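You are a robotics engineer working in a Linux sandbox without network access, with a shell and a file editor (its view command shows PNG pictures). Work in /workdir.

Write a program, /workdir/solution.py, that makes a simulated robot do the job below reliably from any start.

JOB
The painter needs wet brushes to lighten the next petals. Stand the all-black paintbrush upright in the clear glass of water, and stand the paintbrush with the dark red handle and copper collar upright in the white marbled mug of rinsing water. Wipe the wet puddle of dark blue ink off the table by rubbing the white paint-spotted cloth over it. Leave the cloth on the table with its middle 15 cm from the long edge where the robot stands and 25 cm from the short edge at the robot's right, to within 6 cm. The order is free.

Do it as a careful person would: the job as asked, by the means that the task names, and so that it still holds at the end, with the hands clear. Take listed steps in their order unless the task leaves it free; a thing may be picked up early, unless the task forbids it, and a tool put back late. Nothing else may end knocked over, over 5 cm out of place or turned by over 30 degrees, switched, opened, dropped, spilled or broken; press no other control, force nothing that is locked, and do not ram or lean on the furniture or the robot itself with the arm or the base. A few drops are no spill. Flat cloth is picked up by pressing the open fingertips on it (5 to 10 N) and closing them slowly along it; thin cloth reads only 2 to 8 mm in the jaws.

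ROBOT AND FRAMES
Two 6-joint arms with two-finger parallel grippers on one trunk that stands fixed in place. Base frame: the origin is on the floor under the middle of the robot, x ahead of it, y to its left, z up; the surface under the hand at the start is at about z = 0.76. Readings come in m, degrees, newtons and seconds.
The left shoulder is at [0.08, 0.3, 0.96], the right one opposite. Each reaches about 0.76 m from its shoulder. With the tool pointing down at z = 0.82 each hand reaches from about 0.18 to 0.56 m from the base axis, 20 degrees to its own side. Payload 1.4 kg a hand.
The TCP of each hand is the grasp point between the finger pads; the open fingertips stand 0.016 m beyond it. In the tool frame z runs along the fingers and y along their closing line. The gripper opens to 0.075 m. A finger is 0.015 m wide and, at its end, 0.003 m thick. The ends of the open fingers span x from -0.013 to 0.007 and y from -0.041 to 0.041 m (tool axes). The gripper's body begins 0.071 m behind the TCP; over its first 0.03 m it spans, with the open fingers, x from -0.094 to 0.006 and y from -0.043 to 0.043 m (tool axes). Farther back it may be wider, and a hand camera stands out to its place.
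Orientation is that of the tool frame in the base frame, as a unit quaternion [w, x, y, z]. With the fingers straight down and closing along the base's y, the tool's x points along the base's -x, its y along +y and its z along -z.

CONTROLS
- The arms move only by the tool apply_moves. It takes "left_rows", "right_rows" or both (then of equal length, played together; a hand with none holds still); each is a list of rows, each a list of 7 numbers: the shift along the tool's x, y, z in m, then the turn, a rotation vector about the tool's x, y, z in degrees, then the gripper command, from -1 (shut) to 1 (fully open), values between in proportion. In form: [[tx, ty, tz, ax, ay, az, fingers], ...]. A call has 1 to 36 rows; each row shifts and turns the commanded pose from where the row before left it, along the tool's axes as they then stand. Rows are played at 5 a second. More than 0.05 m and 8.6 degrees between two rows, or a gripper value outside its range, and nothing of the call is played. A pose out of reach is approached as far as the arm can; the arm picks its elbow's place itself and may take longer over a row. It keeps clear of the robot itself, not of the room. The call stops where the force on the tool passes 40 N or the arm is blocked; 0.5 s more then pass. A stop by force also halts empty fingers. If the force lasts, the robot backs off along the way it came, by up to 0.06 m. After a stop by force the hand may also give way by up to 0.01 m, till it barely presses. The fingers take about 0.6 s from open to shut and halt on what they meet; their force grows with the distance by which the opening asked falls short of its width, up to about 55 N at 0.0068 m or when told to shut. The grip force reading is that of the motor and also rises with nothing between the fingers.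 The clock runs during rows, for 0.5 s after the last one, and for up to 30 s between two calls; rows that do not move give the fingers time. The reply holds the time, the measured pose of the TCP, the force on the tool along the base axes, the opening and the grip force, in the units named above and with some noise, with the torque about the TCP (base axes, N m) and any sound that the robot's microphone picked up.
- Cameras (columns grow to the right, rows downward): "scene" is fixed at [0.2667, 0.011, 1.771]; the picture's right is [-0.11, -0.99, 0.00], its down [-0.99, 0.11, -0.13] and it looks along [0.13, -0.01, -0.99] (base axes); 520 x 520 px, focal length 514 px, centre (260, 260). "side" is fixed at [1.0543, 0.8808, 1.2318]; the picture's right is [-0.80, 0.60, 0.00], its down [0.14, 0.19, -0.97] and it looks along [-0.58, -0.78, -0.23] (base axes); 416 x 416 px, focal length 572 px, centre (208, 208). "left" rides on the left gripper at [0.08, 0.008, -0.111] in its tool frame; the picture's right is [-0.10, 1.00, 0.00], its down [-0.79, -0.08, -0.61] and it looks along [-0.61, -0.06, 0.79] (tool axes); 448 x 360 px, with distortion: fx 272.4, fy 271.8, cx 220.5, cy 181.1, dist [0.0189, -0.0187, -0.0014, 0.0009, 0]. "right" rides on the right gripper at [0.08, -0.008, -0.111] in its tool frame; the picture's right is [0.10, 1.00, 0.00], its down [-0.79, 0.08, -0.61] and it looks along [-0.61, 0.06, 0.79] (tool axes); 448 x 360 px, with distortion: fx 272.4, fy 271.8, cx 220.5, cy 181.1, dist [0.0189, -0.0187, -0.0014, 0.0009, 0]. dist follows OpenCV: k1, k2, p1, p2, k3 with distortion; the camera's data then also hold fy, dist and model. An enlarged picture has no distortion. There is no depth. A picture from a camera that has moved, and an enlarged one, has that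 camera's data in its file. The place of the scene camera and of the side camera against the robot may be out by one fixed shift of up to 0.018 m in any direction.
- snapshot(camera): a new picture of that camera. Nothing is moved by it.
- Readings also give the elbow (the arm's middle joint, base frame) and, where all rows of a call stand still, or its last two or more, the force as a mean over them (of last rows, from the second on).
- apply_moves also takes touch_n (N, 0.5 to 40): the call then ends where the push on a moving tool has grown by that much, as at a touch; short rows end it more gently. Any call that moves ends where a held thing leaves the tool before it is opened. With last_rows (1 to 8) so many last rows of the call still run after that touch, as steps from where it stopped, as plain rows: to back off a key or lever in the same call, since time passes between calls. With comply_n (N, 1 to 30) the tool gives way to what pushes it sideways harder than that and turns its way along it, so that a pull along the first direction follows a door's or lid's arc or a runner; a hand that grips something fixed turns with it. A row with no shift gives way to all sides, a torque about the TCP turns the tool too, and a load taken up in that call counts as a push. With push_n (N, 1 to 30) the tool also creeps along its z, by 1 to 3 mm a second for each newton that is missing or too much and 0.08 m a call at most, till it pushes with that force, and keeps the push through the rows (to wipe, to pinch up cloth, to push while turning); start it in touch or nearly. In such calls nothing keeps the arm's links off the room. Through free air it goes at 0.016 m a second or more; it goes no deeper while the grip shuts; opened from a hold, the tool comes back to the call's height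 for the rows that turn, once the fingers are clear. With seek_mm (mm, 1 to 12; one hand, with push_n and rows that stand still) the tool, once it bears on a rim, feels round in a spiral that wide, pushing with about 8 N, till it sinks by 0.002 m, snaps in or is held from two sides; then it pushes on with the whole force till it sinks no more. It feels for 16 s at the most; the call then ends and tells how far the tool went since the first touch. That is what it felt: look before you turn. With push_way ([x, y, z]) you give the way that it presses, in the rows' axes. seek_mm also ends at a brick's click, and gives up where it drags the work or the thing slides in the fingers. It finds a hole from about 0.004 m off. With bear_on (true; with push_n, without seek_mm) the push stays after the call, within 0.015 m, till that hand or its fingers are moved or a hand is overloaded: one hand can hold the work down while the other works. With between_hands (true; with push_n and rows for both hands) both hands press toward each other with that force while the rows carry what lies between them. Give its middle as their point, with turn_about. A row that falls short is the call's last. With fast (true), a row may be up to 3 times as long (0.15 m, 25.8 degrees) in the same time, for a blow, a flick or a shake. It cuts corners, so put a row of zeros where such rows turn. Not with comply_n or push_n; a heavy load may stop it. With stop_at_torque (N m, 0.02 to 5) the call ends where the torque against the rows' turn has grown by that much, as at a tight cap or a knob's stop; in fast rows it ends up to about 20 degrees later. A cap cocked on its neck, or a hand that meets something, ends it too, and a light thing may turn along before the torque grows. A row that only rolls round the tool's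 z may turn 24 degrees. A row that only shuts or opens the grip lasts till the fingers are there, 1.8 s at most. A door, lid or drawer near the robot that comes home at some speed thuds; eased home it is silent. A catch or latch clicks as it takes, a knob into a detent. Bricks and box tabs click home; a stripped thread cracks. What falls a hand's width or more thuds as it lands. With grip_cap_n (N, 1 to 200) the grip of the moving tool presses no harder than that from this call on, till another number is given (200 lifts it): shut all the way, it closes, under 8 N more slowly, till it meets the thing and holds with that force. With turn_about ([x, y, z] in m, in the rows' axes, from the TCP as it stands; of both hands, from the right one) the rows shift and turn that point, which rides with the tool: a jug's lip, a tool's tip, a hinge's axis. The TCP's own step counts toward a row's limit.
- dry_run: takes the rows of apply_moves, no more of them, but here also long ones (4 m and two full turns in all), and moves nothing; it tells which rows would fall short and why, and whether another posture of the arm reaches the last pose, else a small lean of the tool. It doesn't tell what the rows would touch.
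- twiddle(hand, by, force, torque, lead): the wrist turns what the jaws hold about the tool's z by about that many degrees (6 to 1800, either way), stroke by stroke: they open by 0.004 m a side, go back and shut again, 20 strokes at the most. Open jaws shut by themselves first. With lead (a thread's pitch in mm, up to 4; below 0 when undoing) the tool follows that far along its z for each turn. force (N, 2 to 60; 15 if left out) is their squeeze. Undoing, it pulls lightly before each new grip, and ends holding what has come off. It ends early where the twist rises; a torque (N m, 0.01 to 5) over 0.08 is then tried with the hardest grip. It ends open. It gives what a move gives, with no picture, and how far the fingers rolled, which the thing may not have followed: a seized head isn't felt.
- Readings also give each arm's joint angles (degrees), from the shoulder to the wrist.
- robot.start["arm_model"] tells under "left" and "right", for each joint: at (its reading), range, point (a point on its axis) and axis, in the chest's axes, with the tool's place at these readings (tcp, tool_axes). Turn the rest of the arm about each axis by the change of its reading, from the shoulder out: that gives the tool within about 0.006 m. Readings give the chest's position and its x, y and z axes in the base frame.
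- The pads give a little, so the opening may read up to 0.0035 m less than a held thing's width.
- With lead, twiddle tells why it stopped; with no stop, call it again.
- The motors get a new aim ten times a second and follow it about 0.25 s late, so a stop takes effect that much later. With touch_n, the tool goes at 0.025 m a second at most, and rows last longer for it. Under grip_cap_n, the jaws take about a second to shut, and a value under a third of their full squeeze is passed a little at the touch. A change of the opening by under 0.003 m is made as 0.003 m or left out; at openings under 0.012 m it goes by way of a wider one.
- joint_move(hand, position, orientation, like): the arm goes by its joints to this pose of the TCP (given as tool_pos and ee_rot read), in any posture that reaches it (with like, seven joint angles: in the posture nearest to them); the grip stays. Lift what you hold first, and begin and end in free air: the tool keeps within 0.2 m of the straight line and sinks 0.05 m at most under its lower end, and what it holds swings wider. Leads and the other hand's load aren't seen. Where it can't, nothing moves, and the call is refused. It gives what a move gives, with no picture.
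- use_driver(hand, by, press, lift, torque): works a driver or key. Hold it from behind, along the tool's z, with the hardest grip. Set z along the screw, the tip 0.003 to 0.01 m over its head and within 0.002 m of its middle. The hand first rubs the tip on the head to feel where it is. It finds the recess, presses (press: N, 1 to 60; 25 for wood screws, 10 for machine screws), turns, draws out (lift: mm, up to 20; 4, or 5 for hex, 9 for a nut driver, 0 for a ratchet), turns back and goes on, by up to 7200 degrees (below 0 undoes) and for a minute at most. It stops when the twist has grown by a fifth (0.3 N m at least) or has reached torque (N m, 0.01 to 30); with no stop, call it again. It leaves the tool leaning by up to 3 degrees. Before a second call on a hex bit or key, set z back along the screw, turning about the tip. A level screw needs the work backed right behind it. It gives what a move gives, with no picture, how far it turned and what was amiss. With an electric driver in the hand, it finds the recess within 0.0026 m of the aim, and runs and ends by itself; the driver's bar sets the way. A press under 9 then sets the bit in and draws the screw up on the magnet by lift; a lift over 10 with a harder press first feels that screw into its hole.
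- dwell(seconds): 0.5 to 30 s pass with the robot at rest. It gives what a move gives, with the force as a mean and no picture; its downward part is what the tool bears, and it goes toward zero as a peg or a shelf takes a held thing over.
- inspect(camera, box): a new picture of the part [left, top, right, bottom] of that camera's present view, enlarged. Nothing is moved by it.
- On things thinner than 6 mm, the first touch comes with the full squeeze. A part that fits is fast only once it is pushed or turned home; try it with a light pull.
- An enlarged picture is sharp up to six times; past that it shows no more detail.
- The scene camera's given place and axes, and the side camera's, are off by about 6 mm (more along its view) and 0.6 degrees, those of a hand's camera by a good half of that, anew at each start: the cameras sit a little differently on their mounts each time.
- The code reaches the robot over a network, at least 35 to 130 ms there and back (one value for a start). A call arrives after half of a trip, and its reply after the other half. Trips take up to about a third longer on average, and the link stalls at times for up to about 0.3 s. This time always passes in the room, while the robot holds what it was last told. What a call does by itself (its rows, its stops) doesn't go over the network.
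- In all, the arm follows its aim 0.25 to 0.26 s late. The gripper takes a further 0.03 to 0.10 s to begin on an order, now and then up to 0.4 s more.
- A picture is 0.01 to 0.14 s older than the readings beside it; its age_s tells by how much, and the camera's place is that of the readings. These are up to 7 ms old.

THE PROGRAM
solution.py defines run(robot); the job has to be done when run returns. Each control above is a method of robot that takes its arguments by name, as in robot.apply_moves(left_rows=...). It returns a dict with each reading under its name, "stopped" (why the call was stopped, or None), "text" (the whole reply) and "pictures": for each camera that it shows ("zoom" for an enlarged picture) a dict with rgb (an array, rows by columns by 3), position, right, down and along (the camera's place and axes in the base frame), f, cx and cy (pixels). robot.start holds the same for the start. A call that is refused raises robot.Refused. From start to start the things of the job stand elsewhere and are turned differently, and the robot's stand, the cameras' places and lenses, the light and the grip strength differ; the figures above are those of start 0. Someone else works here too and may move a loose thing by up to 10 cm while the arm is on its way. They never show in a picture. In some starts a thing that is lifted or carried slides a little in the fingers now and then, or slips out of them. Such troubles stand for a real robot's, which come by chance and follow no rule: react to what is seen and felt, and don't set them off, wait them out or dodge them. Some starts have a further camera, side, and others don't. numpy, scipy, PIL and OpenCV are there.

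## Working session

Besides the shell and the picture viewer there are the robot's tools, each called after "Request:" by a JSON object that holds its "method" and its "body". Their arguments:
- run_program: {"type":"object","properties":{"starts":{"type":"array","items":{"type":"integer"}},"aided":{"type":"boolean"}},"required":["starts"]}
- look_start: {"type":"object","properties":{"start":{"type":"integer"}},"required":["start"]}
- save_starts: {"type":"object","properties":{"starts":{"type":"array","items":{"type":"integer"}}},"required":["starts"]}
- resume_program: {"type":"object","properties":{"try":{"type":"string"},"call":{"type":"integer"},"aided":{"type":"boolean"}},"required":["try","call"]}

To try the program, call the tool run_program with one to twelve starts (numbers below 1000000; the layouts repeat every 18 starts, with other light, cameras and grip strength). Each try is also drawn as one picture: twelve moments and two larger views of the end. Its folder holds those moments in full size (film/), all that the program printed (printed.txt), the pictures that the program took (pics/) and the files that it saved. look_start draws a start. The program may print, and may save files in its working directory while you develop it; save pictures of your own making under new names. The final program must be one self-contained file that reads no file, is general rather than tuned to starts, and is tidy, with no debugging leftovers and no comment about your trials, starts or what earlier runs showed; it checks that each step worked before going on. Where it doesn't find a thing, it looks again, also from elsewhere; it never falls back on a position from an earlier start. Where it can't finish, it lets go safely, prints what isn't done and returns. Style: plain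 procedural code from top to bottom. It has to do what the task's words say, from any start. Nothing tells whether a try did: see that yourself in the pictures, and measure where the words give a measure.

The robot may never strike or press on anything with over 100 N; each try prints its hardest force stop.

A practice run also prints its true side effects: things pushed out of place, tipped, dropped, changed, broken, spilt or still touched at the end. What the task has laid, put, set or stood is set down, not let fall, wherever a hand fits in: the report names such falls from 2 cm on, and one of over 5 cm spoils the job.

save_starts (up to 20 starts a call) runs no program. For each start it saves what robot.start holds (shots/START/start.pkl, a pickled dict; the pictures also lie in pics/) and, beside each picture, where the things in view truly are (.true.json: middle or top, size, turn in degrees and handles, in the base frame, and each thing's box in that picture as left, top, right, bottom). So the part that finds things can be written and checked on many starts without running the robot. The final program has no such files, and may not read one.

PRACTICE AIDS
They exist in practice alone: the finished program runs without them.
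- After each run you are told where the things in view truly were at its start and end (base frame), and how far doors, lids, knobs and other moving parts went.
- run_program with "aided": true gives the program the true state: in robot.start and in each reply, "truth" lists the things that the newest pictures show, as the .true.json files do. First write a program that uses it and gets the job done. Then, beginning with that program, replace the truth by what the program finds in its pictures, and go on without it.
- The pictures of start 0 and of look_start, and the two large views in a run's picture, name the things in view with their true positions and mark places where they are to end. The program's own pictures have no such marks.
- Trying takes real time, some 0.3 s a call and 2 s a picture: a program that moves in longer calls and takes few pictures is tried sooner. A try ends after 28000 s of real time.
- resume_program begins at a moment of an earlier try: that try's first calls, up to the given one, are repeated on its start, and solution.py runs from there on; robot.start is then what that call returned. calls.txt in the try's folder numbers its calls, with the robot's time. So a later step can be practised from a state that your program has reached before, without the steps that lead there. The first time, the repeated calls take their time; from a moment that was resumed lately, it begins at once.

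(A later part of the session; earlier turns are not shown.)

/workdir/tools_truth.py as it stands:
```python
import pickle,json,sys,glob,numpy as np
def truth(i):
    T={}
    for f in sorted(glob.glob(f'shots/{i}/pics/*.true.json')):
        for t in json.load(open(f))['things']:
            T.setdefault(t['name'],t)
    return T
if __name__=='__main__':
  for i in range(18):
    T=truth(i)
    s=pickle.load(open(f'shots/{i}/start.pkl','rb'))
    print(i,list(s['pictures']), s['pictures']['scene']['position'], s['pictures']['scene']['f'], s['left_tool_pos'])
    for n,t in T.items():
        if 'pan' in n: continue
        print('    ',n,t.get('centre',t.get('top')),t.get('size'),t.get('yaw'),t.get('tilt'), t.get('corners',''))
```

```bash
cd /workdir && cat src/b_see.py
```

```text
# ---------------------------------------------------------------- pictures

def project(pic, points):
    d = np.asarray(points) - pic["position"]
    depth = np.maximum(d @ pic["along"], 1e-3)
    x, y = d @ pic["right"] / depth, d @ pic["down"] / depth
    if "dist" in pic:
        k1, k2, p1, p2, k3 = pic["dist"]
        r2 = np.minimum(x * x + y * y, 1.6)
        gain = 1 + r2 * (k1 + r2 * (k2 + r2 * k3))
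        x, y = (x * gain + 2 * p1 * x * y + p2 * (r2 + 2 * x * x),
                y * gain + 2 * p2 * x * y + p1 * (r2 + 2 * y * y))
    return np.stack([pic["cx"] + pic["f"] * x - 0.5, pic["cy"] + pic.get("fy", pic["f"]) * y - 0.5], -1)


def sample(pic, points, image=None):
    """What the picture shows at a two-dimensional array of points; zero outside it."""
    image = pic["rgb"] if image is None else image
    uv = np.clip(project(pic, points), -5, 5000).astype(np.float32)
    inside = (uv >= 0).all(-1) & (uv[..., 0] <= image.shape[1] - 1) & (uv[..., 1] <= image.shape[0] - 1)
    values = cv2.remap(image.astype(np.float32), uv[..., 0], uv[..., 1], cv2.INTER_LINEAR)
    values[~inside] = 0
    return values


def plane_grid(centre, half, step, way=AHEAD):
    """Level grid of points round a centre; its first index runs along the given way."""
    along, across = (np.arange(-round(h / step), round(h / step) + 1) * step for h in np.broadcast_to(half, 2))
    return centre + along[:, None, None] * way + across[None, :, None] * np.cross(UP, way)


def work_grid(z, step):
    return plane_grid(np.array([0.48, -0.06, z]), (0.40, 0.52), step)


def disc(radius):
    size = 2 * max(1, round(radius)) + 1
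    return cv2.getStructuringElement(cv2.MORPH_ELLIPSE, (size, size))


def ring_mean(image, inner, outer):
    n = int(outer) + 2
    r = np.hypot(*np.mgrid[-n:n + 1, -n:n + 1])
    kernel = np.clip(np.minimum(r - inner, outer - r) + 0.5, 0, 1).astype(np.float32)
    return cv2.filter2D(image.astype(np.float32), -1, kernel / kernel.sum(), borderType=cv2.BORDER_REPLICATE)


def whitened(view):
    """The view with the table's typical colour scaled to one."""
    grey = view.mean(-1)
    pale = view[grey >= max(0.62 * np.percentile(grey, 92), 1)]
    return view / np.median(pale, axis=0) if len(pale) else view


def thin_darkness(view, radius):
    """How much darker than their pale surroundings the things narrower than twice the radius are."""
    low = view.min(-1)
    round_it = cv2.morphologyEx(cv2.GaussianBlur(low, (0, 0), 0.6), cv2.MORPH_CLOSE, disc(radius))
    return np.clip(1 - low / np.maximum(round_it, 1e-3), 0, 1) * (round_it > 0.45)


def find_cup(pic, name, near=None, within=0.035):
    """Middle of the cup's rim, or None: the mug is known by its dark water, the glass by its rim."""
    cup = CUPS[name]
    z = cup["rim"] - (0.015 if name == "mug" else 0)
    step = 0.002 if near is None else 0.001
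    grid = work_grid(z, step) if near is None else plane_grid(at_height(near, z), within + 0.055, step)
    view = whitened(sample(pic, grid))
    seen = ndimage.binary_erosion(view.max(-1) > 0, iterations=2)

    def ring(image, inner, outer):
        radii = inner * cup["mouth"] / step, outer * cup["mouth"] / step
        return ring_mean(image * seen, *radii) / np.maximum(ring_mean(seen, *radii), 0.1)

    blueness = view[..., 1:].min(-1) - view[..., 0]
    if name == "mug":
        dark = ramp(view.max(-1), 0.52, 0.40)
        score = 0.6 * ring(dark, -1, 0.8) + 0.4 * ring(dark, 0.8, 0.95) - 0.7 * ring(dark, 1.05, 1.35)
        score -= ring(ramp(blueness, 0.04, 0.08), -1, 1.35)
    else:
        line = ramp(thin_darkness(view, 0.004 / step), 0.06, 0.22)
        score = ring(line, 0.98, 1.02) - 0.5 * ring(line, 1.15, 1.3) - 0.5 * ring(line, -1, 0.6)
        water = ramp(blueness, 0.02, 0.06) * (view[..., 1] > 0.45)
        score *= 0.4 + 0.6 * ramp(ring(water, -1, 0.8), 0.05, 0.35)
    score[ring_mean(seen, -1, 1.35 * cup["mouth"] / step) < (0.9 if near is None else 0.6)] = 0
    if near is not None:
        score[norm(grid - at_height(near, z)) > within] = 0
    best = peak(score)
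    DEBUG(name, score[best])
    return at_height(grid[best], cup["rim"]) if score[best] > {"mug": 0.55, "glass": 0.35}[name] else None


def still_there(before, after, middle, half):
    """Whether the outlines round a point are the same in two pictures, as far as both show them."""
    grid = plane_grid(middle, half, 0.001)
    views = [sample(pic, grid).mean(-1) for pic in (before, after)]
    seen = ndimage.binary_erosion((views[0] > 0) & (views[1] > 0), iterations=6)
    a, b = ((cv2.GaussianBlur(view, (0, 0), 1.5) - cv2.GaussianBlur(view, (0, 0), 3))[seen] for view in views)
    DEBUG("still", seen.mean(), a @ a, a @ b / max(a @ a, 1))
    return a @ a < 3000 or a @ b > 0.3 * (a @ a)


def dark_lines(pic, count):
    """The most brush-like straight dark lines on the table, as (middle, direction)."""
    step = 0.002
    grid = work_grid(LYING, step)
    dark = ramp(thin_darkness(whitened(sample(pic, grid)), 0.008 / step), 0.2, 0.5).astype(np.float32)
    angles = np.arange(0, 180, 1.5)
    scores = []
    n = round(0.09 / step)
    i, j = np.mgrid[-n:n + 1, -n:n + 1] * step
    for c, s, _ in heading(angles):
        side = np.abs(j * c - i * s)
        span = np.abs(i * c + j * s) <= 0.09
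        core = span * np.clip(1.2 - side / step, 0, 1)
        flank = span * (side > 0.008) * (side < 0.016)
        scores.append(cv2.filter2D(dark, -1, (core / core.sum() - flank / flank.sum()).astype(np.float32)))
    best, which = np.max(scores, 0) * (arm_distance(grid) < 0.64), np.argmax(scores, 0)
    lines = []
    while len(lines) < count and best.max() > 0.4:
        k = peak(best)
        way, offset = heading(angles[which[k]]), grid - grid[k]
        lines.append((grid[k], way))
        best[(np.abs(offset @ way) < 0.14) & (np.abs(offset @ np.cross(UP, way)) < 0.014)] = 0
    return lines


def fit_line(pic, middle, way, span, shift, swing):
    """The dark line that best fits within a sideways shift and a swing of the given one."""
    step = 0.001
    grid = plane_grid(middle, (span, shift + span * np.tan(np.radians(swing)) + 0.02), step, way)
    dark = ramp(thin_darkness(whitened(sample(pic, grid)), 0.008 / step), 0.2, 0.6)
    dark = cv2.GaussianBlur(dark.astype(np.float32), (0, 0), 2.0)
    rows = np.arange(dark.shape[0])
    shifts = np.arange(-shift, shift, step / 2)
    slopes = np.tan(np.radians(np.arange(-swing, swing + 0.1, 0.5)))
    columns = dark.shape[1] // 2 + shifts[:, None, None] / step + slopes[:, None] * (rows - len(rows) // 2)
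    score = ndimage.map_coordinates(dark, [np.broadcast_to(rows, columns.shape), columns], order=1).mean(-1)
    a, b = peak(score)
    across = np.cross(UP, way)
    return middle + shifts[a] * across, unit(way + slopes[b] * across), float(score[a, b])


def measure_line(pic, middle, way):
    """Ends of the dark streak through a point, and its looks for each millimetre from end to end."""
    step = 0.001
    grid = plane_grid(middle, (0.22, 0.03), step, way)
    view = whitened(sample(pic, grid))
    mid, axis = len(grid) // 2, grid.shape[1] // 2
    sides = view[:, axis - 13:axis - 4].min(-1), view[:, axis + 5:axis + 14].min(-1)
    palest = np.sort([side.max(1) for side in sides], 0)
    flank = palest[1].clip(1e-3)
    dark = np.clip(1 - view[:, axis - 7:axis + 8].min(-1) / flank[:, None], 0, 1)
    present = (dark[:, 5:-5].max(1) > 0.38) & (palest[0] > 0.55 * flank) & (flank > 0.5)
    parts, count = ndimage.label(ndimage.binary_closing(present, np.ones(9)))
    if count == 0:
        return None
    weight = np.exp(-np.abs(np.arange(len(parts)) - mid) * step / 0.04)
    rows = np.flatnonzero(parts == 1 + np.argmax(ndimage.sum(weight, parts, np.arange(1, count + 1))))
    core, darkness = view[rows, axis - 2:axis + 3].mean(1), dark[rows].max(1)
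    return {"back": grid[rows[0], axis], "front": grid[rows[-1], axis], "darkness": darkness,
            "width": (dark[rows] > 0.75 * darkness.clip(0.6)[:, None]).sum(1) * step,
            "free": palest[0, rows] > 0.72 * flank[rows],
            "redness": (core[:, 0] - core[:, 1:].mean(1)) / flank[rows].clip(0.5)}


def read_brush(pic, middle, way):
    """Which brush lies along this line: (name, handle's end, direction to the bristles), or None."""
    middle, way, _ = fit_line(pic, middle, way, 0.08, 0.006, 3)
    line = measure_line(pic, middle, way)
    if line is None or not 0.16 < norm(line["front"] - line["back"]) < 0.225:
        return None
    redness, width = line["redness"], line["width"]
    copper = redness[18:55].mean(), redness[-55:-18].mean()
    ends = width[:18].mean(), width[-18:].mean()
    DEBUG("line", middle, norm(line["front"] - line["back"]), line["free"].mean(), np.median(line["darkness"]), copper, np.median(width), ends, np.median(redness))
    if line["free"].mean() < 0.55 or np.median(line["darkness"]) < 0.78:
        return None
    if np.median(redness) > 0.02 and max(copper) > 0.065:
        name, forward = "red", copper[1] > copper[0]
    elif 0.0045 < np.median(width) < 0.0135 and min(ends) < 0.55 * max(ends):
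        name, forward = "black", ends[1] < ends[0]
    else:
        return None
    way = way if forward else -way
    return name, (line["front"] + line["back"] - BRUSHES[name]["length"] * way) / 2, way


def find_handle(pic, end, way, within):
    """The handle's end and direction in a hand camera's picture, if they are about as expected."""
    middle, way, fit = fit_line(pic, end + 0.055 * way, way, 0.04, within, 9)
    line = measure_line(pic, middle, way)
    DEBUG("handle", fit, line and (line["back"] - end, bearing(way), np.median(line["redness"]), np.median(line["width"])))
    if fit < 0.45 or line is None or abs((line["back"] - end) @ way) > within + 0.005:
        return None
    return line["back"], way


def streaks(pic, near):
    """Two images: of the thin dark things at the distance of a point, and of all dark things."""
    view = whitened(pic["rgb"].astype(np.float32))
    scale = pic["f"] / norm(near - pic["position"])
    thin = ramp(thin_darkness(view, 0.007 * scale), 0.15, 0.45)
    return cv2.GaussianBlur(thin, (0, 0), 0.0008 * scale), ramp(view.min(-1), 0.55, 0.42)


def along_view(pic, points, plane_point, normal=UP):
    """Where the camera's rays through the points meet a plane."""
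    rays = points - pic["position"]
    return pic["position"] + rays * ((plane_point - pic["position"]) @ normal / (rays @ normal))[..., None]


def find_held_brush(pic, grip, tip):
    """Where a brush that should run from grip to tip is seen to be gripped and to end, or None."""
    toward = unit(pic["position"] - tip)
    start = along_view(pic, grip, tip, toward)
    way, length = unit(tip - start), norm(tip - start)
    shifts, swings = combinations(np.arange(-0.026, 0.027, 0.002), np.arange(-42, 43, 1.5))
    starts = start + shifts[:, None] * np.cross(toward, way)
    steps = np.arange(0, length + 0.06, 0.001)
    lines = starts[:, None] + steps[:, None] * (turn(toward, swings) @ way)[:, None]
    thin, dark = (sample(pic, lines, image) for image in streaks(pic, tip))
    either = np.maximum(thin, dark)
    shaft = ndimage.uniform_filter1d(thin, 31, axis=1, origin=15, mode="constant")
    beyond = ndimage.uniform_filter1d(either, 11, axis=1, origin=-5)
    joined = np.cumsum(either, 1) / np.arange(1, len(steps) + 1)
    score = (shaft + joined) / 2 - beyond - 4 * norm(lines - tip)
    score[:, -12:] = 0
    best = peak(score)
    DEBUG("held", score[best], shaft[best], joined[best], beyond[best], length, shifts[best[0]], swings[best[0]], steps[best[1]] - length)
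    if score[best] < 0.35:
        return None
    seen_tip = lines[best]
    seen_grip = seen_tip - length * unit(seen_tip - starts[best[0]])
    return along_view(pic, seen_grip, grip), along_view(pic, seen_tip, tip)


def find_standing_brush(pic, name, rim):
    """Points along the part of the brush that sticks out of its cup, or None."""
    cup = CUPS[BRUSHES[name]["cup"]]
    places, skews, leans = combinations(range(0, 360, 3), range(-24, 25, 6), cup["rest"] + np.array([-14, -7, 0, 5]))
    lean = np.radians(leans)[:, None]
    axes = heading(places + skews) * np.sin(lean) + UP * np.cos(lean)
    out = BRUSHES[name]["firm"] - (cup["rim"] - cup["floor"]) / np.cos(lean)
    feet = rim + (cup["mouth"] - 0.004) * heading(places)
    lines = feet[:, None] + np.linspace(0.1, 0.9, 40)[:, None] * (out * axes)[:, None]
    thin, dark = (sample(pic, lines, image) for image in streaks(pic, rim))
    telling = np.maximum(thin, 1 - dark)
    flat = along_view(pic, lines, rim)
    telling *= np.abs(norm(flat - rim) - cup["mouth"] - 0.001) > 0.004
    seen = norm(flat[:, -1] - flat[:, 0]) * (thin * telling).mean(1)
    score = (thin * telling).sum(1) / telling.sum(1).clip(1) * ramp(seen, 0.005, 0.03)
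    best = score.argmax()
    DEBUG("standing", name, score[best], seen[best], places[best], skews[best], leans[best])
    return feet[best] + np.linspace(0.25, 1, 4)[:, None] * out[best] * axes[best] if score[best] > 0.65 else None


def bare_table(pic):
    """Mask, on the work grid, of what looks like bare table."""
    view = whitened(sample(pic, work_grid(TABLE, MAP_STEP)))
    return (view.min(-1) > 0.55) & (thin_darkness(view, 0.008 / MAP_STEP) < 0.2)


def inkiness(view, step):
    """Mask of what is dark blue against the pale table round it."""
    grey = cv2.GaussianBlur(view.mean(-1), (0, 0), 0.001 / step)
    table = cv2.morphologyEx(grey, cv2.MORPH_CLOSE, np.ones((round(0.09 / step),) * 2, np.uint8))
    shade = cv2.GaussianBlur(view, (0, 0), 0.0008 / step) / np.maximum(table, 0.3)[..., None]
    red, green, blue = shade[..., 0], shade[..., 1], shade[..., 2]
    dark = (red > 0.15) & (red < 0.68) & (blue < 0.85)
    return dark & (blue > 1.17 * red) & (blue > 1.12 * green) & (red < 1.07 * green)


def find_puddle(pic):
    """Points of the largest patch of ink, or None."""
    step = 0.002
    grid = work_grid(TABLE, step)
    view = whitened(sample(pic, grid))
    ink = cv2.morphologyEx(inkiness(view, step).astype(np.uint8), cv2.MORPH_CLOSE, disc(2))
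    parts, count = ndimage.label(cv2.morphologyEx(ink, cv2.MORPH_OPEN, disc(0.008 / step)))
    best, most = None, 0.0008 / step ** 2
    for k in range(1, count + 1):
        part = (parts == k).astype(np.uint8)
        border = (cv2.dilate(part, disc(5)) - cv2.dilate(part, disc(3))) > 0
        size = part.sum() * (view[border].min(-1) > 0.65).mean() ** 2
        if size > most and np.median(view[part > 0][:, 2]) > 0.36:
            best, most = grid[part > 0], size
    return best


def ink_left(pic, puddle):
    """Points where the puddle was that still look like ink."""
    step = 0.001
    middle = puddle.mean(0)
    grid = plane_grid(middle, 0.10, step)
    ink = inkiness(whitened(sample(pic, grid)), step).astype(np.uint8)
    ink = cv2.morphologyEx(ink, cv2.MORPH_OPEN, np.ones((2, 2), np.uint8)) > 0
    return grid[ink & (norm(grid - middle) < norm(puddle - middle).max() + 0.015)]


def cloth_outline(pic, inside):
    """Middle of the closed outline round a point along which the picture darkens outward, and how clearly."""
    angles, radii = np.arange(0, 360, 5.0), np.arange(0.025, 0.15, 0.001)
    light = sample(pic, inside + heading(angles)[:, None] * radii[:, None]).max(-1)
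    light = ndimage.gaussian_filter1d(light, 1.0, axis=1)
    drop = np.clip((light[:, :-6] - light[:, 6:]) / max(np.median(light[:, :20]), 1), 0, 0.12)
    jumps = np.abs(np.subtract.outer(*[np.arange(drop.shape[1])] * 2))
    total, steps = drop[0], []
    for k in range(1, 3 * len(angles)):
        options = total - 0.0012 * jumps ** 2
        steps.append(options.argmax(1))
        total = options.max(1) + drop[k % len(angles)]
    path = [total.argmax()]
    for step in steps[::-1]:
        path.append(step[path[-1]])
    lap = np.array(path[::-1][len(angles):2 * len(angles)])
    radius = radii[lap + 3]
    middle = inside + 2 / 3 * np.average(heading(angles) * radius[:, None], axis=0, weights=radius ** 2)
    DEBUG("outline", inside, middle, np.sqrt((radius ** 2).mean()), drop[np.arange(len(lap)), lap].mean())
    return middle, drop[np.arange(len(lap)), lap].mean()


def find_cloth(pic):
    """Middle of the cloth, known by small paint spots on white and then traced by its outline; or None."""
    step = 0.002
    grid = work_grid(TABLE + 0.005, step)
    view = whitened(sample(pic, grid))
    soft = cv2.GaussianBlur(view, (0, 0), 0.8)
    ground = cv2.medianBlur((soft * 128).clip(0, 255).astype(np.uint8), 17) / 128
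    tint = soft / np.maximum(ground, 0.1)
    spotted = (np.ptp(tint, axis=-1) > 0.06) & (ground.min(-1) > 0.7) & (soft.max(-1) > 0.6)
    spotted &= cv2.dilate((view.max(-1) < 0.5).astype(np.uint8), disc(0.008 / step)) == 0
    parts, count = ndimage.label(spotted)
    area = ndimage.sum(spotted, parts, np.arange(count + 1))[parts]
    votes = (spotted & (area >= 2) & (area < 0.0005 / step ** 2)) / np.maximum(area, 1) ** 0.7
    radius = 0.06 / step
    score = ring_mean(votes, -1, radius) * np.pi * radius ** 2
    score *= ramp(ring_mean(votes * (tint[..., 1] > tint[..., 2] + 0.04), -1, radius) * np.pi * radius ** 2, -0.3, 0.5)
    score *= ramp(ring_mean(np.ptp(soft, axis=-1) > 0.22, -1, radius), 0.06, 0.02)
    score *= ramp(ring_mean(view.max(-1) < 0.5, -1, radius), 0.12, 0.03)
    score *= ramp(arm_distance(grid), 0.58, 0.5)
    if now["cloth"] is not None:
        score *= 0.3 + 0.7 * ramp(norm(grid - now["cloth"]), 0.25, 0.15)
    best = peak(score)
    DEBUG("cloth spots", grid[best], score[best], score[norm(grid - grid[best]) > 0.16].max())
    if score[best] < 3:
        return None
    middle = np.average(grid, axis=(0, 1), weights=np.dstack([votes * (norm(grid - grid[best]) < 0.07)] * 3))
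    for _ in range(2):
        middle, clearness = cloth_outline(pic, middle)
    return at_height(middle, TABLE) if clearness > 0.04 else None


def find_edge(pic, inside, outward):
    """The table's edge beyond a point on it, as (point on the edge, outward normal), or None."""
    step = 0.002
    grid = plane_grid(at_height(inside, TABLE) + 0.22 * outward, (0.26, 0.55), step, outward)
    view = sample(pic, grid)
    seen = view.max(-1) > 0
    grey = cv2.GaussianBlur(whitened(view).mean(-1), (0, 0), 0.7)
    bright = ndimage.minimum_filter1d(grey, 9, axis=0)
    dim = ndimage.maximum_filter1d(grey, 9, axis=0)
    before, after = np.roll(bright, 6, 0), np.roll(dim, -6, 0)
    edge = (before > 0.66) & (after < 0.82 * before) & (ndimage.uniform_filter1d(grey, 25, 0) < 1.0)
    edge &= np.roll(seen, -12, 0)
    edge[:12] = edge[-12:] = False
    columns = np.arange(edge.shape[1])
    rows = np.arange(edge.shape[0])
    slopes = np.tan(np.radians(np.arange(-10, 10.1, 0.25)))
    lines = rows[:, None, None] + slopes[:, None] * (columns - len(columns) // 2)
    cells = [lines, np.broadcast_to(columns, lines.shape)]
    length = ndimage.map_coordinates(edge.astype(np.float32), cells, order=1).sum(-1)
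    a, b = peak(ndimage.gaussian_filter1d(length, 1.0, axis=0))
    if length[a, b] * step < 0.2:
        return None
    return grid[a, len(columns) // 2], unit(outward - slopes[b] * np.cross(UP, outward))
```

```bash
cd /workdir && cat src/c_move.py && cat tmp/hook_trouble.py && cat build.py
```

```text
# ---------------------------------------------------------------- the arms' geometry

def shoulder(hand):
    return np.array([0.06, 0.3 * SIDE[hand], 0.96])


def arm_distance(points):
    """Level distance from the nearer shoulder."""
    return np.min([norm((points - shoulder(hand))[..., :2]) for hand in SIDE], 0)


def joints_for(hand, P, R):
    """Joint angles for tool poses; a pose out of reach gets an elbow angle beyond its limit."""
    x, z = R[..., 0], R[..., 2]
    wrist = P - HAND_LENGTH * z - HAND_OFFSET * x - shoulder(hand)
    swing = bearing(wrist)
    out, aside = heading(swing), heading(swing + 90)
    dip = np.arctan2(-z[..., 2], (z * out).sum(-1))
    a = norm(wrist[..., :2]) - 0.02 - WRIST * np.cos(dip)
    b = wrist[..., 2] + WRIST * np.sin(dip)
    stretch = (a * a + b * b - UPPER_ARM ** 2 - FOREARM ** 2) / (2 * UPPER_ARM * FOREARM)
    bend = np.arccos(np.clip(stretch, -1, 1)) - 2 * np.maximum(stretch - 1, 0)
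    slope = np.arctan2(b, a) + np.arctan2(FOREARM * np.sin(bend), UPPER_ARM + FOREARM * np.cos(bend))
    under = -out * np.sin(dip)[..., None] - UP * np.cos(dip)[..., None]
    roll = np.arctan2((x * np.cross(z, under)).sum(-1), (x * under).sum(-1))
    yaw = np.arcsin(np.clip((z * aside).sum(-1), -1, 1))
    angles = np.stack([-SIDE[hand] * np.radians(swing), np.pi / 2 - slope, bend, dip + slope - bend,
                       SIDE[hand] * yaw, -SIDE[hand] * roll], -1)
    return np.degrees(angles) + JOINT_ZERO


def pose_at(hand, joints):
    """Tool position, tool axes, elbow, forearm's end and wrist motor for joint angles."""
    swing, tilt, bend, flex, yaw, roll = np.moveaxis(np.radians(joints - JOINT_ZERO), -1, 0)[..., None]
    out = heading(-SIDE[hand] * np.degrees(swing[..., 0]))
    elbow = shoulder(hand) + 0.02 * out + UPPER_ARM * (out * np.sin(tilt) + UP * np.cos(tilt))
    cuff = elbow + FOREARM * (out * np.sin(tilt + bend) + UP * np.cos(tilt + bend))
    dip = flex + tilt + bend - np.pi / 2
    ahead, under = out * np.cos(dip) - UP * np.sin(dip), -out * np.sin(dip) - UP * np.cos(dip)
    z = ahead * np.cos(yaw) + SIDE[hand] * np.cross(UP, out) * np.sin(yaw)
    x = under * np.cos(roll) - SIDE[hand] * np.cross(z, under) * np.sin(roll)
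    P = cuff + WRIST * ahead + HAND_LENGTH * z + HAND_OFFSET * x
    return P, np.stack([x, np.cross(z, x), z], -1), elbow, cuff, cuff + WRIST * ahead - 0.07 * under


def arm_balls(hand, joints, hold=None):
    """Centres and radii of balls that cover the arm, and the brush that it holds."""
    P, R, elbow, cuff, motor = pose_at(hand, joints)
    balls = HAND_BALLS
    if hold:
        along = np.linspace(0, BRUSHES[hold["name"]]["length"], 7)[:, None]
        balls = np.vstack([balls, np.hstack([hold["end"] + along * hold["way"], np.full((7, 1), 0.008)])])
    forearm = elbow[..., None, :] + np.linspace(0, 1, 6)[:, None] * (cuff - elbow)[..., None, :]
    on_tool = P[..., None, :] + balls[:, :3] @ np.swapaxes(R, -1, -2)
    return np.concatenate([on_tool, forearm, motor[..., None, :]], -2), np.append(balls[:, 3], np.full(7, 0.045))


def strain(hand, joints, hold=None, at_table=False):
    """A cost for coming near joint limits, the table, the robot's platform, cups and standing brushes."""
    centres, radii = arm_balls(hand, joints, hold)
    x, z = centres[..., 0], centres[..., 2]
    gaps = [np.hypot(np.maximum(x - PLATFORM_FRONT, 0), np.maximum(z - PLATFORM_TOP, 0))]
    if not at_table:
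        gaps.append(z - TABLE - 0.005)
    for name, middle in now["cups"].items():
        beside = norm(centres[..., :2] - middle[:2]) - CUPS[name]["bulk"]
        above = z - middle[2]
        gaps.append(np.maximum(np.maximum(beside, above), 0.0) + 0.4 * np.maximum(np.minimum(beside, above), 0))
    for points in now["standing"].values():
        gaps += [norm(centres - point) - 0.015 for point in points]
    crowding = sum(np.maximum(0.04 - (gap - radii).min(-1), 0) ** 3 for gap in gaps) / 0.0125 ** 3
    slack = np.minimum(joints - JOINT_MIN, JOINT_MAX - joints)
    return crowding + (np.maximum(8 - slack, 0) ** 2).sum(-1) / 4


def room_at(points):
    """Distance of places on the table from whatever stands or lies there."""
    room = cv2.distanceTransform(np.pad(now["bare"], 1).astype(np.uint8), cv2.DIST_L2, 5) * MAP_STEP
    cells = (points - work_grid(TABLE, MAP_STEP)[0, 0]) / MAP_STEP + 1
    return ndimage.map_coordinates(room, [cells[..., 0], cells[..., 1]], order=1)


def hidden(hand, joints, points):
    """Whether the arm stands between these points and the scene camera."""
    centres, radii = arm_balls(hand, joints)
    rays = unit(now["eye"] - points)
    offsets = centres[..., None, :, :] - points[..., None, :]
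    return (norm(np.cross(offsets, rays[..., None, :])) < radii).any(-1)


def tool_down(x_bearing, pitch=0.0):
    """Tool axes with the fingers down, the tool's x at a bearing and the fingers tipped toward it."""
    return turn(UP, x_bearing) @ turn(LEFT, -np.asarray(pitch)) @ np.diag([1.0, -1.0, -1.0])


# ---------------------------------------------------------------- moving and looking

def tool(hand):
    w, x, y, z = now["reply"][hand + "_ee_rot"]
    return np.array(now["reply"][hand + "_tool_pos"]), Rotation.from_quat([x, y, z, w]).as_matrix()


def posture(hand):
    return np.delete(now["reply"][hand + "_joint angles"], 2)


def opening(hand):
    return now["reply"][hand + "_grip_width"]


def bend_elbow(hand):
    """Bend an elbow that is all but straight; left so, it could fold the wrong way and stick there."""
    joints = posture(hand)
    if joints[2] < JOINT_ZERO[2] + 6:
        joints += (40 - joints[2]) * np.array([0, -0.65, 1, -0.35, 0, 0])
        P, R = pose_at(hand, joints)[:2]
        now["reply"] = now["robot"].joint_move(hand=hand, position=P.tolist(), like=np.insert(joints, 2, 0).tolist(),
                                               orientation=np.roll(Rotation.from_matrix(R).as_quat(), 1).tolist())


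def play(hand, rows, **options):
    for first in range(0, len(rows), 36):
        part = [[float(value) for value in row] for row in rows[first:first + 36]]
        now["grip"][hand] = part[-1][6]
        now["reply"] = now["robot"].apply_moves(**{hand + "_rows": part}, **options)
        if now["reply"]["stopped"]:
            raise Setback(f"the {hand} arm stopped: {now['reply']['stopped']}")
    bend_elbow(hand)


def stay(hand, rows, grip=None, **options):
    """Rows that stand still; the grip may be one value or one for each row."""
    grips = np.broadcast_to(now["grip"][hand] if grip is None else grip, rows)
    play(hand, [[0, 0, 0, 0, 0, 0, value] for value in grips], **options)


def follow(hand, poses, step=0.03, grip=None, **options):
    """Straight moves from the measured pose through the given ones."""
    P, R = tool(hand)
    grip = now["grip"][hand] if grip is None else grip
    rows = []
    for next_P, next_R in poses:
        spin = Rotation.from_matrix(R.T @ next_R).as_rotvec(degrees=True)
        count = int(max(norm(next_P - P) / step, norm(spin) / 8)) + 1
        for _ in range(count):
            rows.append([*(R.T @ (next_P - P) / count), *(spin / count), grip])
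            R = R @ Rotation.from_rotvec(spin / count, degrees=True).as_matrix()
        P = next_P
    play(hand, rows, **options)


def lift_a_little(hand, height, grip=None):
    P, R = tool(hand)
    follow(hand, [(P + height * UP, R)], grip=grip)


def reach(hand, P, R, within=0.008, **options):
    """A straight move, repeated as long as the soft joints leave the tool too far off."""
    for _ in range(3):
        follow(hand, [(P, R)], **options)
        if norm(tool(hand)[0] - P) < within:
            break
    if norm(tool(hand)[0] - P) > 0.03:
        raise Setback(f"the {hand} hand didn't get to its place")


def travel(hand, goal, grip=None):
    """Go to a posture by the joints, by way of the detour that keeps best clear of everything."""
    start = posture(hand)
    chance = np.random.default_rng(0)
    detours = chance.normal(size=(500, 6)) * [25, 25, 25, 35, 15, 25] * np.linspace(0, 1, 500)[:, None]
    vias = (start + goal) / 2 + detours
    share = np.linspace(0, 1, 12)[:, None, None]
    paths = np.concatenate([start + share * (vias - start), vias + share[1:] * (goal - vias)])
    P, R = pose_at(hand, paths)[:2]
    lengths = norm(np.diff(P, axis=0)).sum(0)
    centres, radii = arm_balls(hand, paths, now["hold"].get(hand))
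    lowness = ramp((centres[..., 2] - radii).min(-1), TABLE + 0.115, TABLE + 0.07)
    cost = (strain(hand, paths, now["hold"].get(hand)) + 3 * lowness).mean(0) + lengths + norm(detours) / 100
    best = cost.argmin()
    follow(hand, zip(P[1:, best], R[1:, best]), step=0.04, grip=grip)
    if norm(tool(hand)[0] - P[-1, best]) > 0.012:
        reach(hand, P[-1, best], R[-1, best], 0.012)


def rise(hand):
    """Straight up, as far as is needed to clear a cup and the joints allow."""
    P, R = tool(hand)
    for z in np.arange(min(P[2] + 0.13, TABLE + 0.3), P[2] + 0.02, -0.02):
        joints = joints_for(hand, at_height(P, z), R)
        if np.minimum(joints - JOINT_MIN, JOINT_MAX - joints)[:5].min() > 6:
            reach(hand, at_height(P, z), R, 0.025)
            break


def park(hand):
    if np.abs(posture(hand) - PARKED).max() > 8:
        travel(hand, PARKED, grip=1)


def look(camera, around=None, half=0.0):
    """A new picture, enlarged round a point if one is given; the scene camera's place is corrected."""
    if around is None:
        pic = now["robot"].snapshot(camera=camera)["pictures"][camera]
    else:
        whole = now["whole"][camera]
        height, width = whole["rgb"].shape[:2]
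        size = min(half * whole["f"] / norm(around - whole["position"]), height / 2 - 1)
        u, v = np.clip(project(whole, around), size, [width - size, height - size])
        box = [int(u - size), int(v - size), int(u + size), int(v + size)]
        pic = now["robot"].inspect(camera=camera, box=box)["pictures"]["zoom"]
    pic = dict(pic, camera=camera)
    if camera == "scene":
        pic["position"] = pic["position"] + now["scene_shift"]
    if around is None:
        now["whole"][camera] = pic
    return pic


def without_arm(pic, hand):
    """The picture with the arm blacked out, which the finders take as unseen."""
    rgb = np.maximum(pic["rgb"], 1)
    for centre, radius in zip(*arm_balls(hand, posture(hand))):
        size = (radius + 0.008) * pic["f"] / norm(centre - pic["position"])
        cv2.circle(rgb, [int(value) for value in project(pic, centre)], int(size), (0, 0, 0), -1)
    return dict(pic, rgb=rgb)


def without_fingers(pic, hand):
    """A hand camera's picture with its own open gripper blacked out."""
    rgb = np.maximum(pic["rgb"], 1)
    height, width = rgb.shape[:2]
    P, R = tool(hand)
    for side, border in ((-1, 0), (1, width)):
        u, v = project(pic, P + R @ [0.004, 0.033 * side, 0.023])
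        corners = [(u, v), (u + 20 * side, v), (border, v + height / 4), (border, height), (u, height)]
        cv2.fillPoly(rgb, [np.array(corners, np.int32)], (0, 0, 0))
    rgb[int(0.72 * height):] = 0
    return dict(pic, rgb=rgb)


def look_down_at(spot, height):
    """A picture of a spot on the table from the camera of the hand that gets there more easily."""
    yaws, backs = combinations(range(0, 360, 20), (0, 0.05, 0.1))
    R = tool_down(yaws)
    P = at_height(spot, TABLE + height) + (backs + 0.3 * height - 0.03)[:, None] * R[..., 0]
    options = []
    for hand in SIDE:
        joints = joints_for(hand, P, R)
        cost = strain(hand, joints) + 40 * backs + np.abs(joints[:, 5]) / 100 + 3 * (hand == "left")
        options.append((cost.min(), hand, joints[cost.argmin()]))
    cost, hand, joints = min(options, key=lambda option: option[0])
    if cost > 40:
        return None
    park("left" if hand == "right" else "right")
    travel(hand, joints, grip=1)
    return without_fingers(look(hand), hand)


def search(finder, *details):
    """What a finder makes of the scene picture, else of a new one, else of the hand cameras' views."""
    found = finder(now["whole"]["scene"], *details)
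    if found is None:
        found = finder(look("scene", np.array([0.45, -0.1, TABLE]), 0.4), *details)
    for y in (-0.4, -0.1, 0.2):
        pic = look_down_at(np.array([0.42, y, TABLE]), 0.22) if found is None else None
        if pic:
            found = finder(pic, *details)
    for hand in SIDE:
        park(hand)
    return found



_check, _seen = check_hold, {}
def check_hold(hand):
    name = now["hold"][hand]["name"]
    _seen[name] = _seen.get(name, 0) + 1
    if name == "black" and _seen[name] == 1:
        DEBUG("FORCED DROP")
        stay(hand, 1, grip=-0.4)
        stay(hand, 3, grip=-1)
    if name == "red" and _seen[name] == 3:
        raise Setback("FORCED setback")
    _check(hand)
import sys,re
s=''.join(open(f'src/{n}.py').read() for n in('a_head','b_see','c_move','d_job'))
if 'final' in sys.argv: s=''.join(l for l in s.splitlines(True) if not l.strip().startswith('DEBUG('))
else:
    s+=open('src/z_dev.py').read()
    for f in sys.argv[1:]: s+=open(f).read()
open('solution.py','w').write(s); print(len(s.splitlines()),'lines')
```

```bash
cd /workdir && cat tmp/laytest.py; cat geo.py | head -40; cat src/z_dev.py; grep -n "lay\|JOB\|FORCED\|shift\|pick plan" runs/028_start999983/log.txt | cut -c1-220 | head -60; ls runs/028_start999983/pics | head -80
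```

```text
import sys; sys.path.insert(0,'.')
from solution import *
import solution as S
from geo import load
np.set_printoptions(precision=3,suppress=True,linewidth=200)
pic=load('runs/021_start999983/pics/021_scene.png'); pic['position']=pic['position']+[0.0037,0.0066,0]
now.update(bare=bare_table(pic),cups={'mug':np.array([0.655,0.085,0.855]),'glass':np.array([0.685,-0.065,0.852])},standing={})
end,way=np.array([0.333,0.057,0.764]),AHEAD
offsets = work_grid(LYING, MAP_STEP) - (end + 0.1 * way)
now["bare"] |= (np.abs(offsets @ way) < 0.12) & (np.abs(offsets @ np.cross(UP, way)) < 0.018)
g=work_grid(TABLE,MAP_STEP); v=sample(pic,g).astype(np.uint8); r=room_at(g)
v2=v.copy(); v2[~now['bare']]=(255,0,0); v2[r>0.04,2]=0
cv2.imwrite('tmp/lay.png',np.hstack([v,v2])[::-1,::-1,::-1])
for y in (0.0,0.04,0.08,0.16): print(y,room_at(np.array([0.33,y,0])+np.linspace(0,.2,9)[:,None]*AHEAD))
import json,cv2,numpy as np
from devlib import proj
def load(f):
    p={k:(np.array(v) if isinstance(v,list) else v) for k,v in json.load(open(f[:-4]+'.json')).items()}; p['rgb']=cv2.imread(f)[...,::-1].copy(); return p
def back(p,u,v,z):
    d=p['along']+p['right']*(u-p['cx'])/p['f']+p['down']*(v-p['cy'])/p['f']; return p['position']+d*(z-p['position'][2])/d[2]
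if __name__=='__main__':
    p=load('runs/002_start0/pics/001_zoom.png')
    print('mug outer',np.linalg.norm(back(p,145,237,.855)-back(p,385,237,.855))/2,'inner',np.linalg.norm(back(p,152,237,.855)-back(p,378,237,.855))/2)
    print('far rim inner',back(p,265,125,.855),'near',back(p,265,348,.855),[ (z,back(p,268,151,z)[0].round(4)) for z in(.82,.825,.83,.835,.84)])
    p=load('runs/002_start0/pics/002_zoom.png')
    print('glass',np.linalg.norm(back(p,171,180,.852)-back(p,418,180,.852))/2,back(p,295,180,.852))
    p=load('runs/002_start0/pics/003_zoom.png')
    for n,a,b in(('red',(250,94),(278,380)),('black',(153,165),(180,467))): print(n,back(p,*a,.764),back(p,*b,.764))
    print('collar',back(p,252,119,.764),back(p,257,169,.764))
    # platform front edge from two cameras
    import pickle
    for i,uv in((0,(260,382)),(16,(260,392)),(11,(260,412)),(9,(260,418))):
        q=pickle.load(open(f'shots/{i}/start.pkl','rb'))['pictures']['scene']; print(i,q['position'][0],[back(q,*uv,z)[0].round(3) for z in(.84,.87,.9)])
    for i,uv in((6,(300,205)),(17,(130,222)),(13,(345,330))):
        q=pickle.load(open(f'shots/{i}/start.pkl','rb'))['pictures']['scene']; print(i,q['position'][0],[back(q,*uv,z)[0].round(3) for z in(.84,.87,.9)])


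_run = run
_log = []
def _fmt(v):
    if isinstance(v, (float, np.floating)): return f"{v:.4g}" if abs(v) < 0.1 else f"{v:.3g}"
    if isinstance(v, np.ndarray): return "[" + " ".join(_fmt(x) for x in v) + "]"
    if isinstance(v, (list, tuple)): return "(" + " ".join(_fmt(x) for x in v) + ")"
    if isinstance(v, dict): return "{" + " ".join(f"{k}:{_fmt(x)}" for k, x in v.items()) + "}"
    return str(v)
def DEBUG(*a):
    _log.append(f"{now.get('n', 0)}/{now['reply']['clock'] if 'reply' in now else 0}: " + " ".join(_fmt(x) for x in a))
class _Spy:
    def __init__(self, robot):
        self.r, self.start, self.Refused = robot, robot.start, robot.Refused
    def __getattr__(self, name):
        def call(**kw):
            out = getattr(self.r, name)(**kw)
            now['n'] = now.get('n', 0) + 1
            if name == 'apply_moves':
                h = 'left' if 'left_rows' in kw else 'right'
                DEBUG('  .', h[0], len(kw[h + '_rows']), [k for k in kw if 'rows' not in k], np.array(out[h + '_tool_pos']), out[h + '_ft_force'], out[h + '_grip_width'], np.round(out[h + '_joint angles']).astype(int), out['stopped'] or '')
            for t in out.get('truth') or []:
                if any(w in t['name'] for w in ('round brush', 'mug', 'glass', 'cloth')): DEBUG('  T', t['name'][:9], t['centre'], t.get('yaw'), t.get('tilt'))
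            return out
        return call
def run(robot):
    import time, traceback, builtins
    globals()['print'] = lambda *a: (DEBUG('PRINT', *a), builtins.print(*a))
    try:
        _run(_Spy(robot))
    except Exception:
        DEBUG(traceback.format_exc()); raise
    finally:
        open('log.txt', 'w').write("\n".join(_log) + "\n")
49:8/16.2: JOB puddle
61:10/22.2: shift [0.003498 0.005864 -2.22e-16] 760 831
92:15/30.7: JOB cloth_place
107:17/33.2: JOB red
130:19/33.2: pick plan red [0.333 0.05636 0.764] -0.5 5.66 22.5 right -12.5 12 0.05 put_in_cup
233:35/71.6: PRINT FORCED setback
245:37/73.7: lay [0.36 -0.24 0.764] -60 39.2 0.02439 [0]
289:44/92.8: JOB red
314:46/92.8: pick plan red [0.354 -0.249 0.764] -62.5 0 16.2 right -62.5 12 0.05 put_in_cup
468:70/141.9: lay [0.42 0.06 0.764] -30 11.4 0.04798 [0]
530:80/165.3: JOB red
659:103/201.7: JOB red
788:126/238.3: JOB red
912:148/274.2: JOB red
1052:173/310.3: JOB ink
1081:177/313.8: JOB ink
1110:181/317.3: JOB ink
1139:185/320.8: JOB ink
1168:189/324.3: JOB ink
1197:193/327.8: JOB ink
1230:197/331.3: JOB cloth
1263:201/335.1: JOB cloth
1296:205/338.8: JOB cloth
1329:209/342.5: JOB cloth
1362:213/346.5: JOB cloth
1395:217/350.2: JOB cloth
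1422:220/354.0: JOB black
1431:221/354.0: pick plan black [0.284 0.127 0.764] -0.5 0.898 3.41 right -3.5 12 0.05 put_in_cup
1505:233/381.6: FORCED DROP
1558:241/397.2: JOB black
1567:242/397.2: pick plan black [0.273 0.131 0.764] -9.5 0 2.51 right -9.5 12 0.05 put_in_cup
1644:254/425.7: JOB black
1653:255/425.7: pick plan black [0.273 0.131 0.764] -9.5 0 2.51 right -9.5 12 0.05 put_in_cup
1730:267/454.1: JOB black
1739:268/454.1: pick plan black [0.273 0.131 0.764] -9.5 0 2.51 right -9.5 12 0.05 put_in_cup
1816:280/482.3: JOB black
1825:281/482.3: pick plan black [0.273 0.131 0.764] -9.5 0 2.51 right -9.5 12 0.05 put_in_cup
1902:293/510.9: JOB black
1911:294/510.9: pick plan black [0.273 0.131 0.764] -9.5 0 2.51 right -9.5 12 0.05 put_in_cup
000_left.json
000_left.png
000_right.json
000_right.png
000_scene.json
000_scene.png
000_side.json
000_side.png
010_scene.json
010_scene.png
013_right.json
013_right.png
019_scene.json
019_scene.png
021_scene.json
021_scene.png
022_zoom.json
022_zoom.png
023_zoom.json
023_zoom.png
027_right.json
027_right.png
029_right.json
029_right.png
040_zoom.json
040_zoom.png
056_scene.json
056_scene.png
057_zoom.json
057_zoom.png
058_zoom.json
058_zoom.png
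062_right.json
062_right.png
064_right.json
064_right.png
074_zoom.json
074_zoom.png
078_zoom.json
078_zoom.png
081_zoom.json
081_zoom.png
086_zoom.json
086_zoom.png
101_scene.json
101_scene.png
102_zoom.json
102_zoom.png
103_zoom.json
103_zoom.png
104_zoom.json
104_zoom.png
105_zoom.json
105_zoom.png
106_zoom.json
106_zoom.png
107_zoom.json
107_zoom.png
108_zoom.json
108_zoom.png
109_zoom.json
109_zoom.png
112_right.json
112_right.png
114_right.json
114_right.png
115_zoom.json
115_zoom.png
116_zoom.json
116_zoom.png
120_left.json
120_left.png
121_zoom.json
121_zoom.png
122_zoom.json
122_zoom.png
123_zoom.json
123_zoom.png
127_scene.json
127_scene.png
```

```bash
cd /workdir && sed -n 225,250p runs/028_start999983/log.txt | cut -c1-220; sed -i "s#runs/021_start999983#runs/028_start999983#" tmp/laytest.py && python3 tmp/laytest.py
```

```text
34/68.3:   T marbled m (0.653 0.066 0.807) -79 0
34/68.3:   T blotting  (0.413 -0.222 0.763) None None
35/70.5:   . r 2 () [0.677 0.05 1.03] (-8.9 -4.1 -1.2) 0.0049 [27 54 0 47 2 82 9] 
35/70.5:   T black rou (0.376 0.12 0.764) -90 90
35/70.5:   T water gla (0.681 -0.07 0.806) -84 0
35/70.5:   T dark red  (0.684 0.054 0.973) 122 162
35/70.5:   T marbled m (0.653 0.066 0.807) -79 0
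35/70.5:   T blotting  (0.413 -0.222 0.763) None None
35/71.6: PRINT FORCED setback
36/71.6:   T black rou (0.376 0.12 0.764) -90 90
36/71.6:   T water gla (0.681 -0.07 0.806) -84 0
36/71.6:   T dark red  (0.683 0.054 0.973) 122 162
36/71.6:   T marbled m (0.653 0.066 0.807) -79 0
36/71.6:   T blotting  (0.413 -0.222 0.763) None None
37/72.7:   . r 2 () [0.676 0.0498 1.06] (-13.4 -7.3 -4.2) 0.0049 [27 56 0 37 10 82 9] 
37/72.7:   T black rou (0.376 0.12 0.764) -90 90
37/72.7:   T water gla (0.681 -0.07 0.806) -84 0
37/72.7:   T dark red  (0.683 0.054 1) 122 162
37/72.7:   T marbled m (0.653 0.066 0.807) -79 0
37/72.7:   T blotting  (0.413 -0.222 0.763) None None
37/73.7: lay [0.36 -0.24 0.764] -60 39.2 0.02439 [0]
38/73.7:   . r 22 () [0.379 -0.27 0.841] (3 1.8 -1.1) 0.0049 [19 15 0 124 39 101 -102] 
38/73.7:   T black rou (0.376 0.12 0.764) -90 90
38/73.7:   T water gla (0.681 -0.07 0.806) -84 0
38/73.7:   T dark red  (0.393 -0.314 0.823) -155 89
38/73.7:   T marbled m (0.653 0.066 0.807) -79 0
0.0 [0.048 0.033 0.009 0.    0.    0.02  0.042 0.065 0.089]
0.04 [0.048 0.053 0.041 0.038 0.038 0.047 0.063 0.083 0.08 ]
0.08 [0.044 0.042 0.042 0.042 0.042 0.043 0.044 0.048 0.062]
0.16 [0.028 0.029 0.028 0.026 0.03  0.028 0.032 0.038 0.054]
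```

View /workdir/tmp/lay.png

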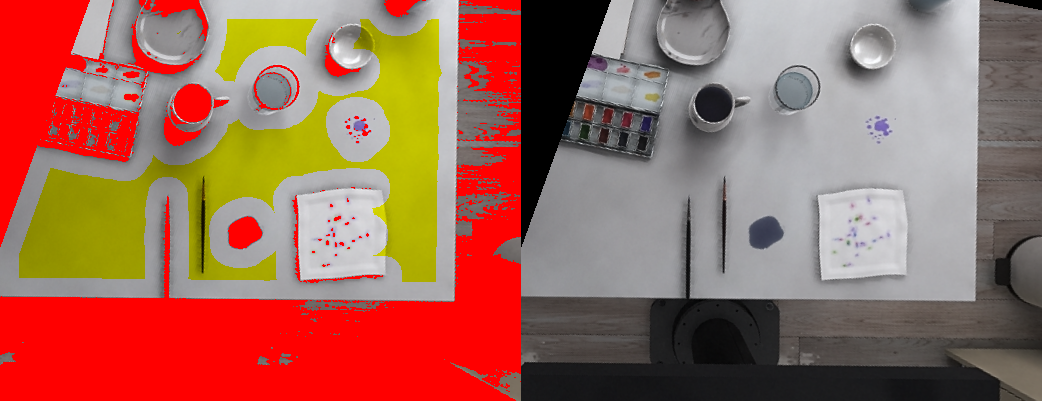

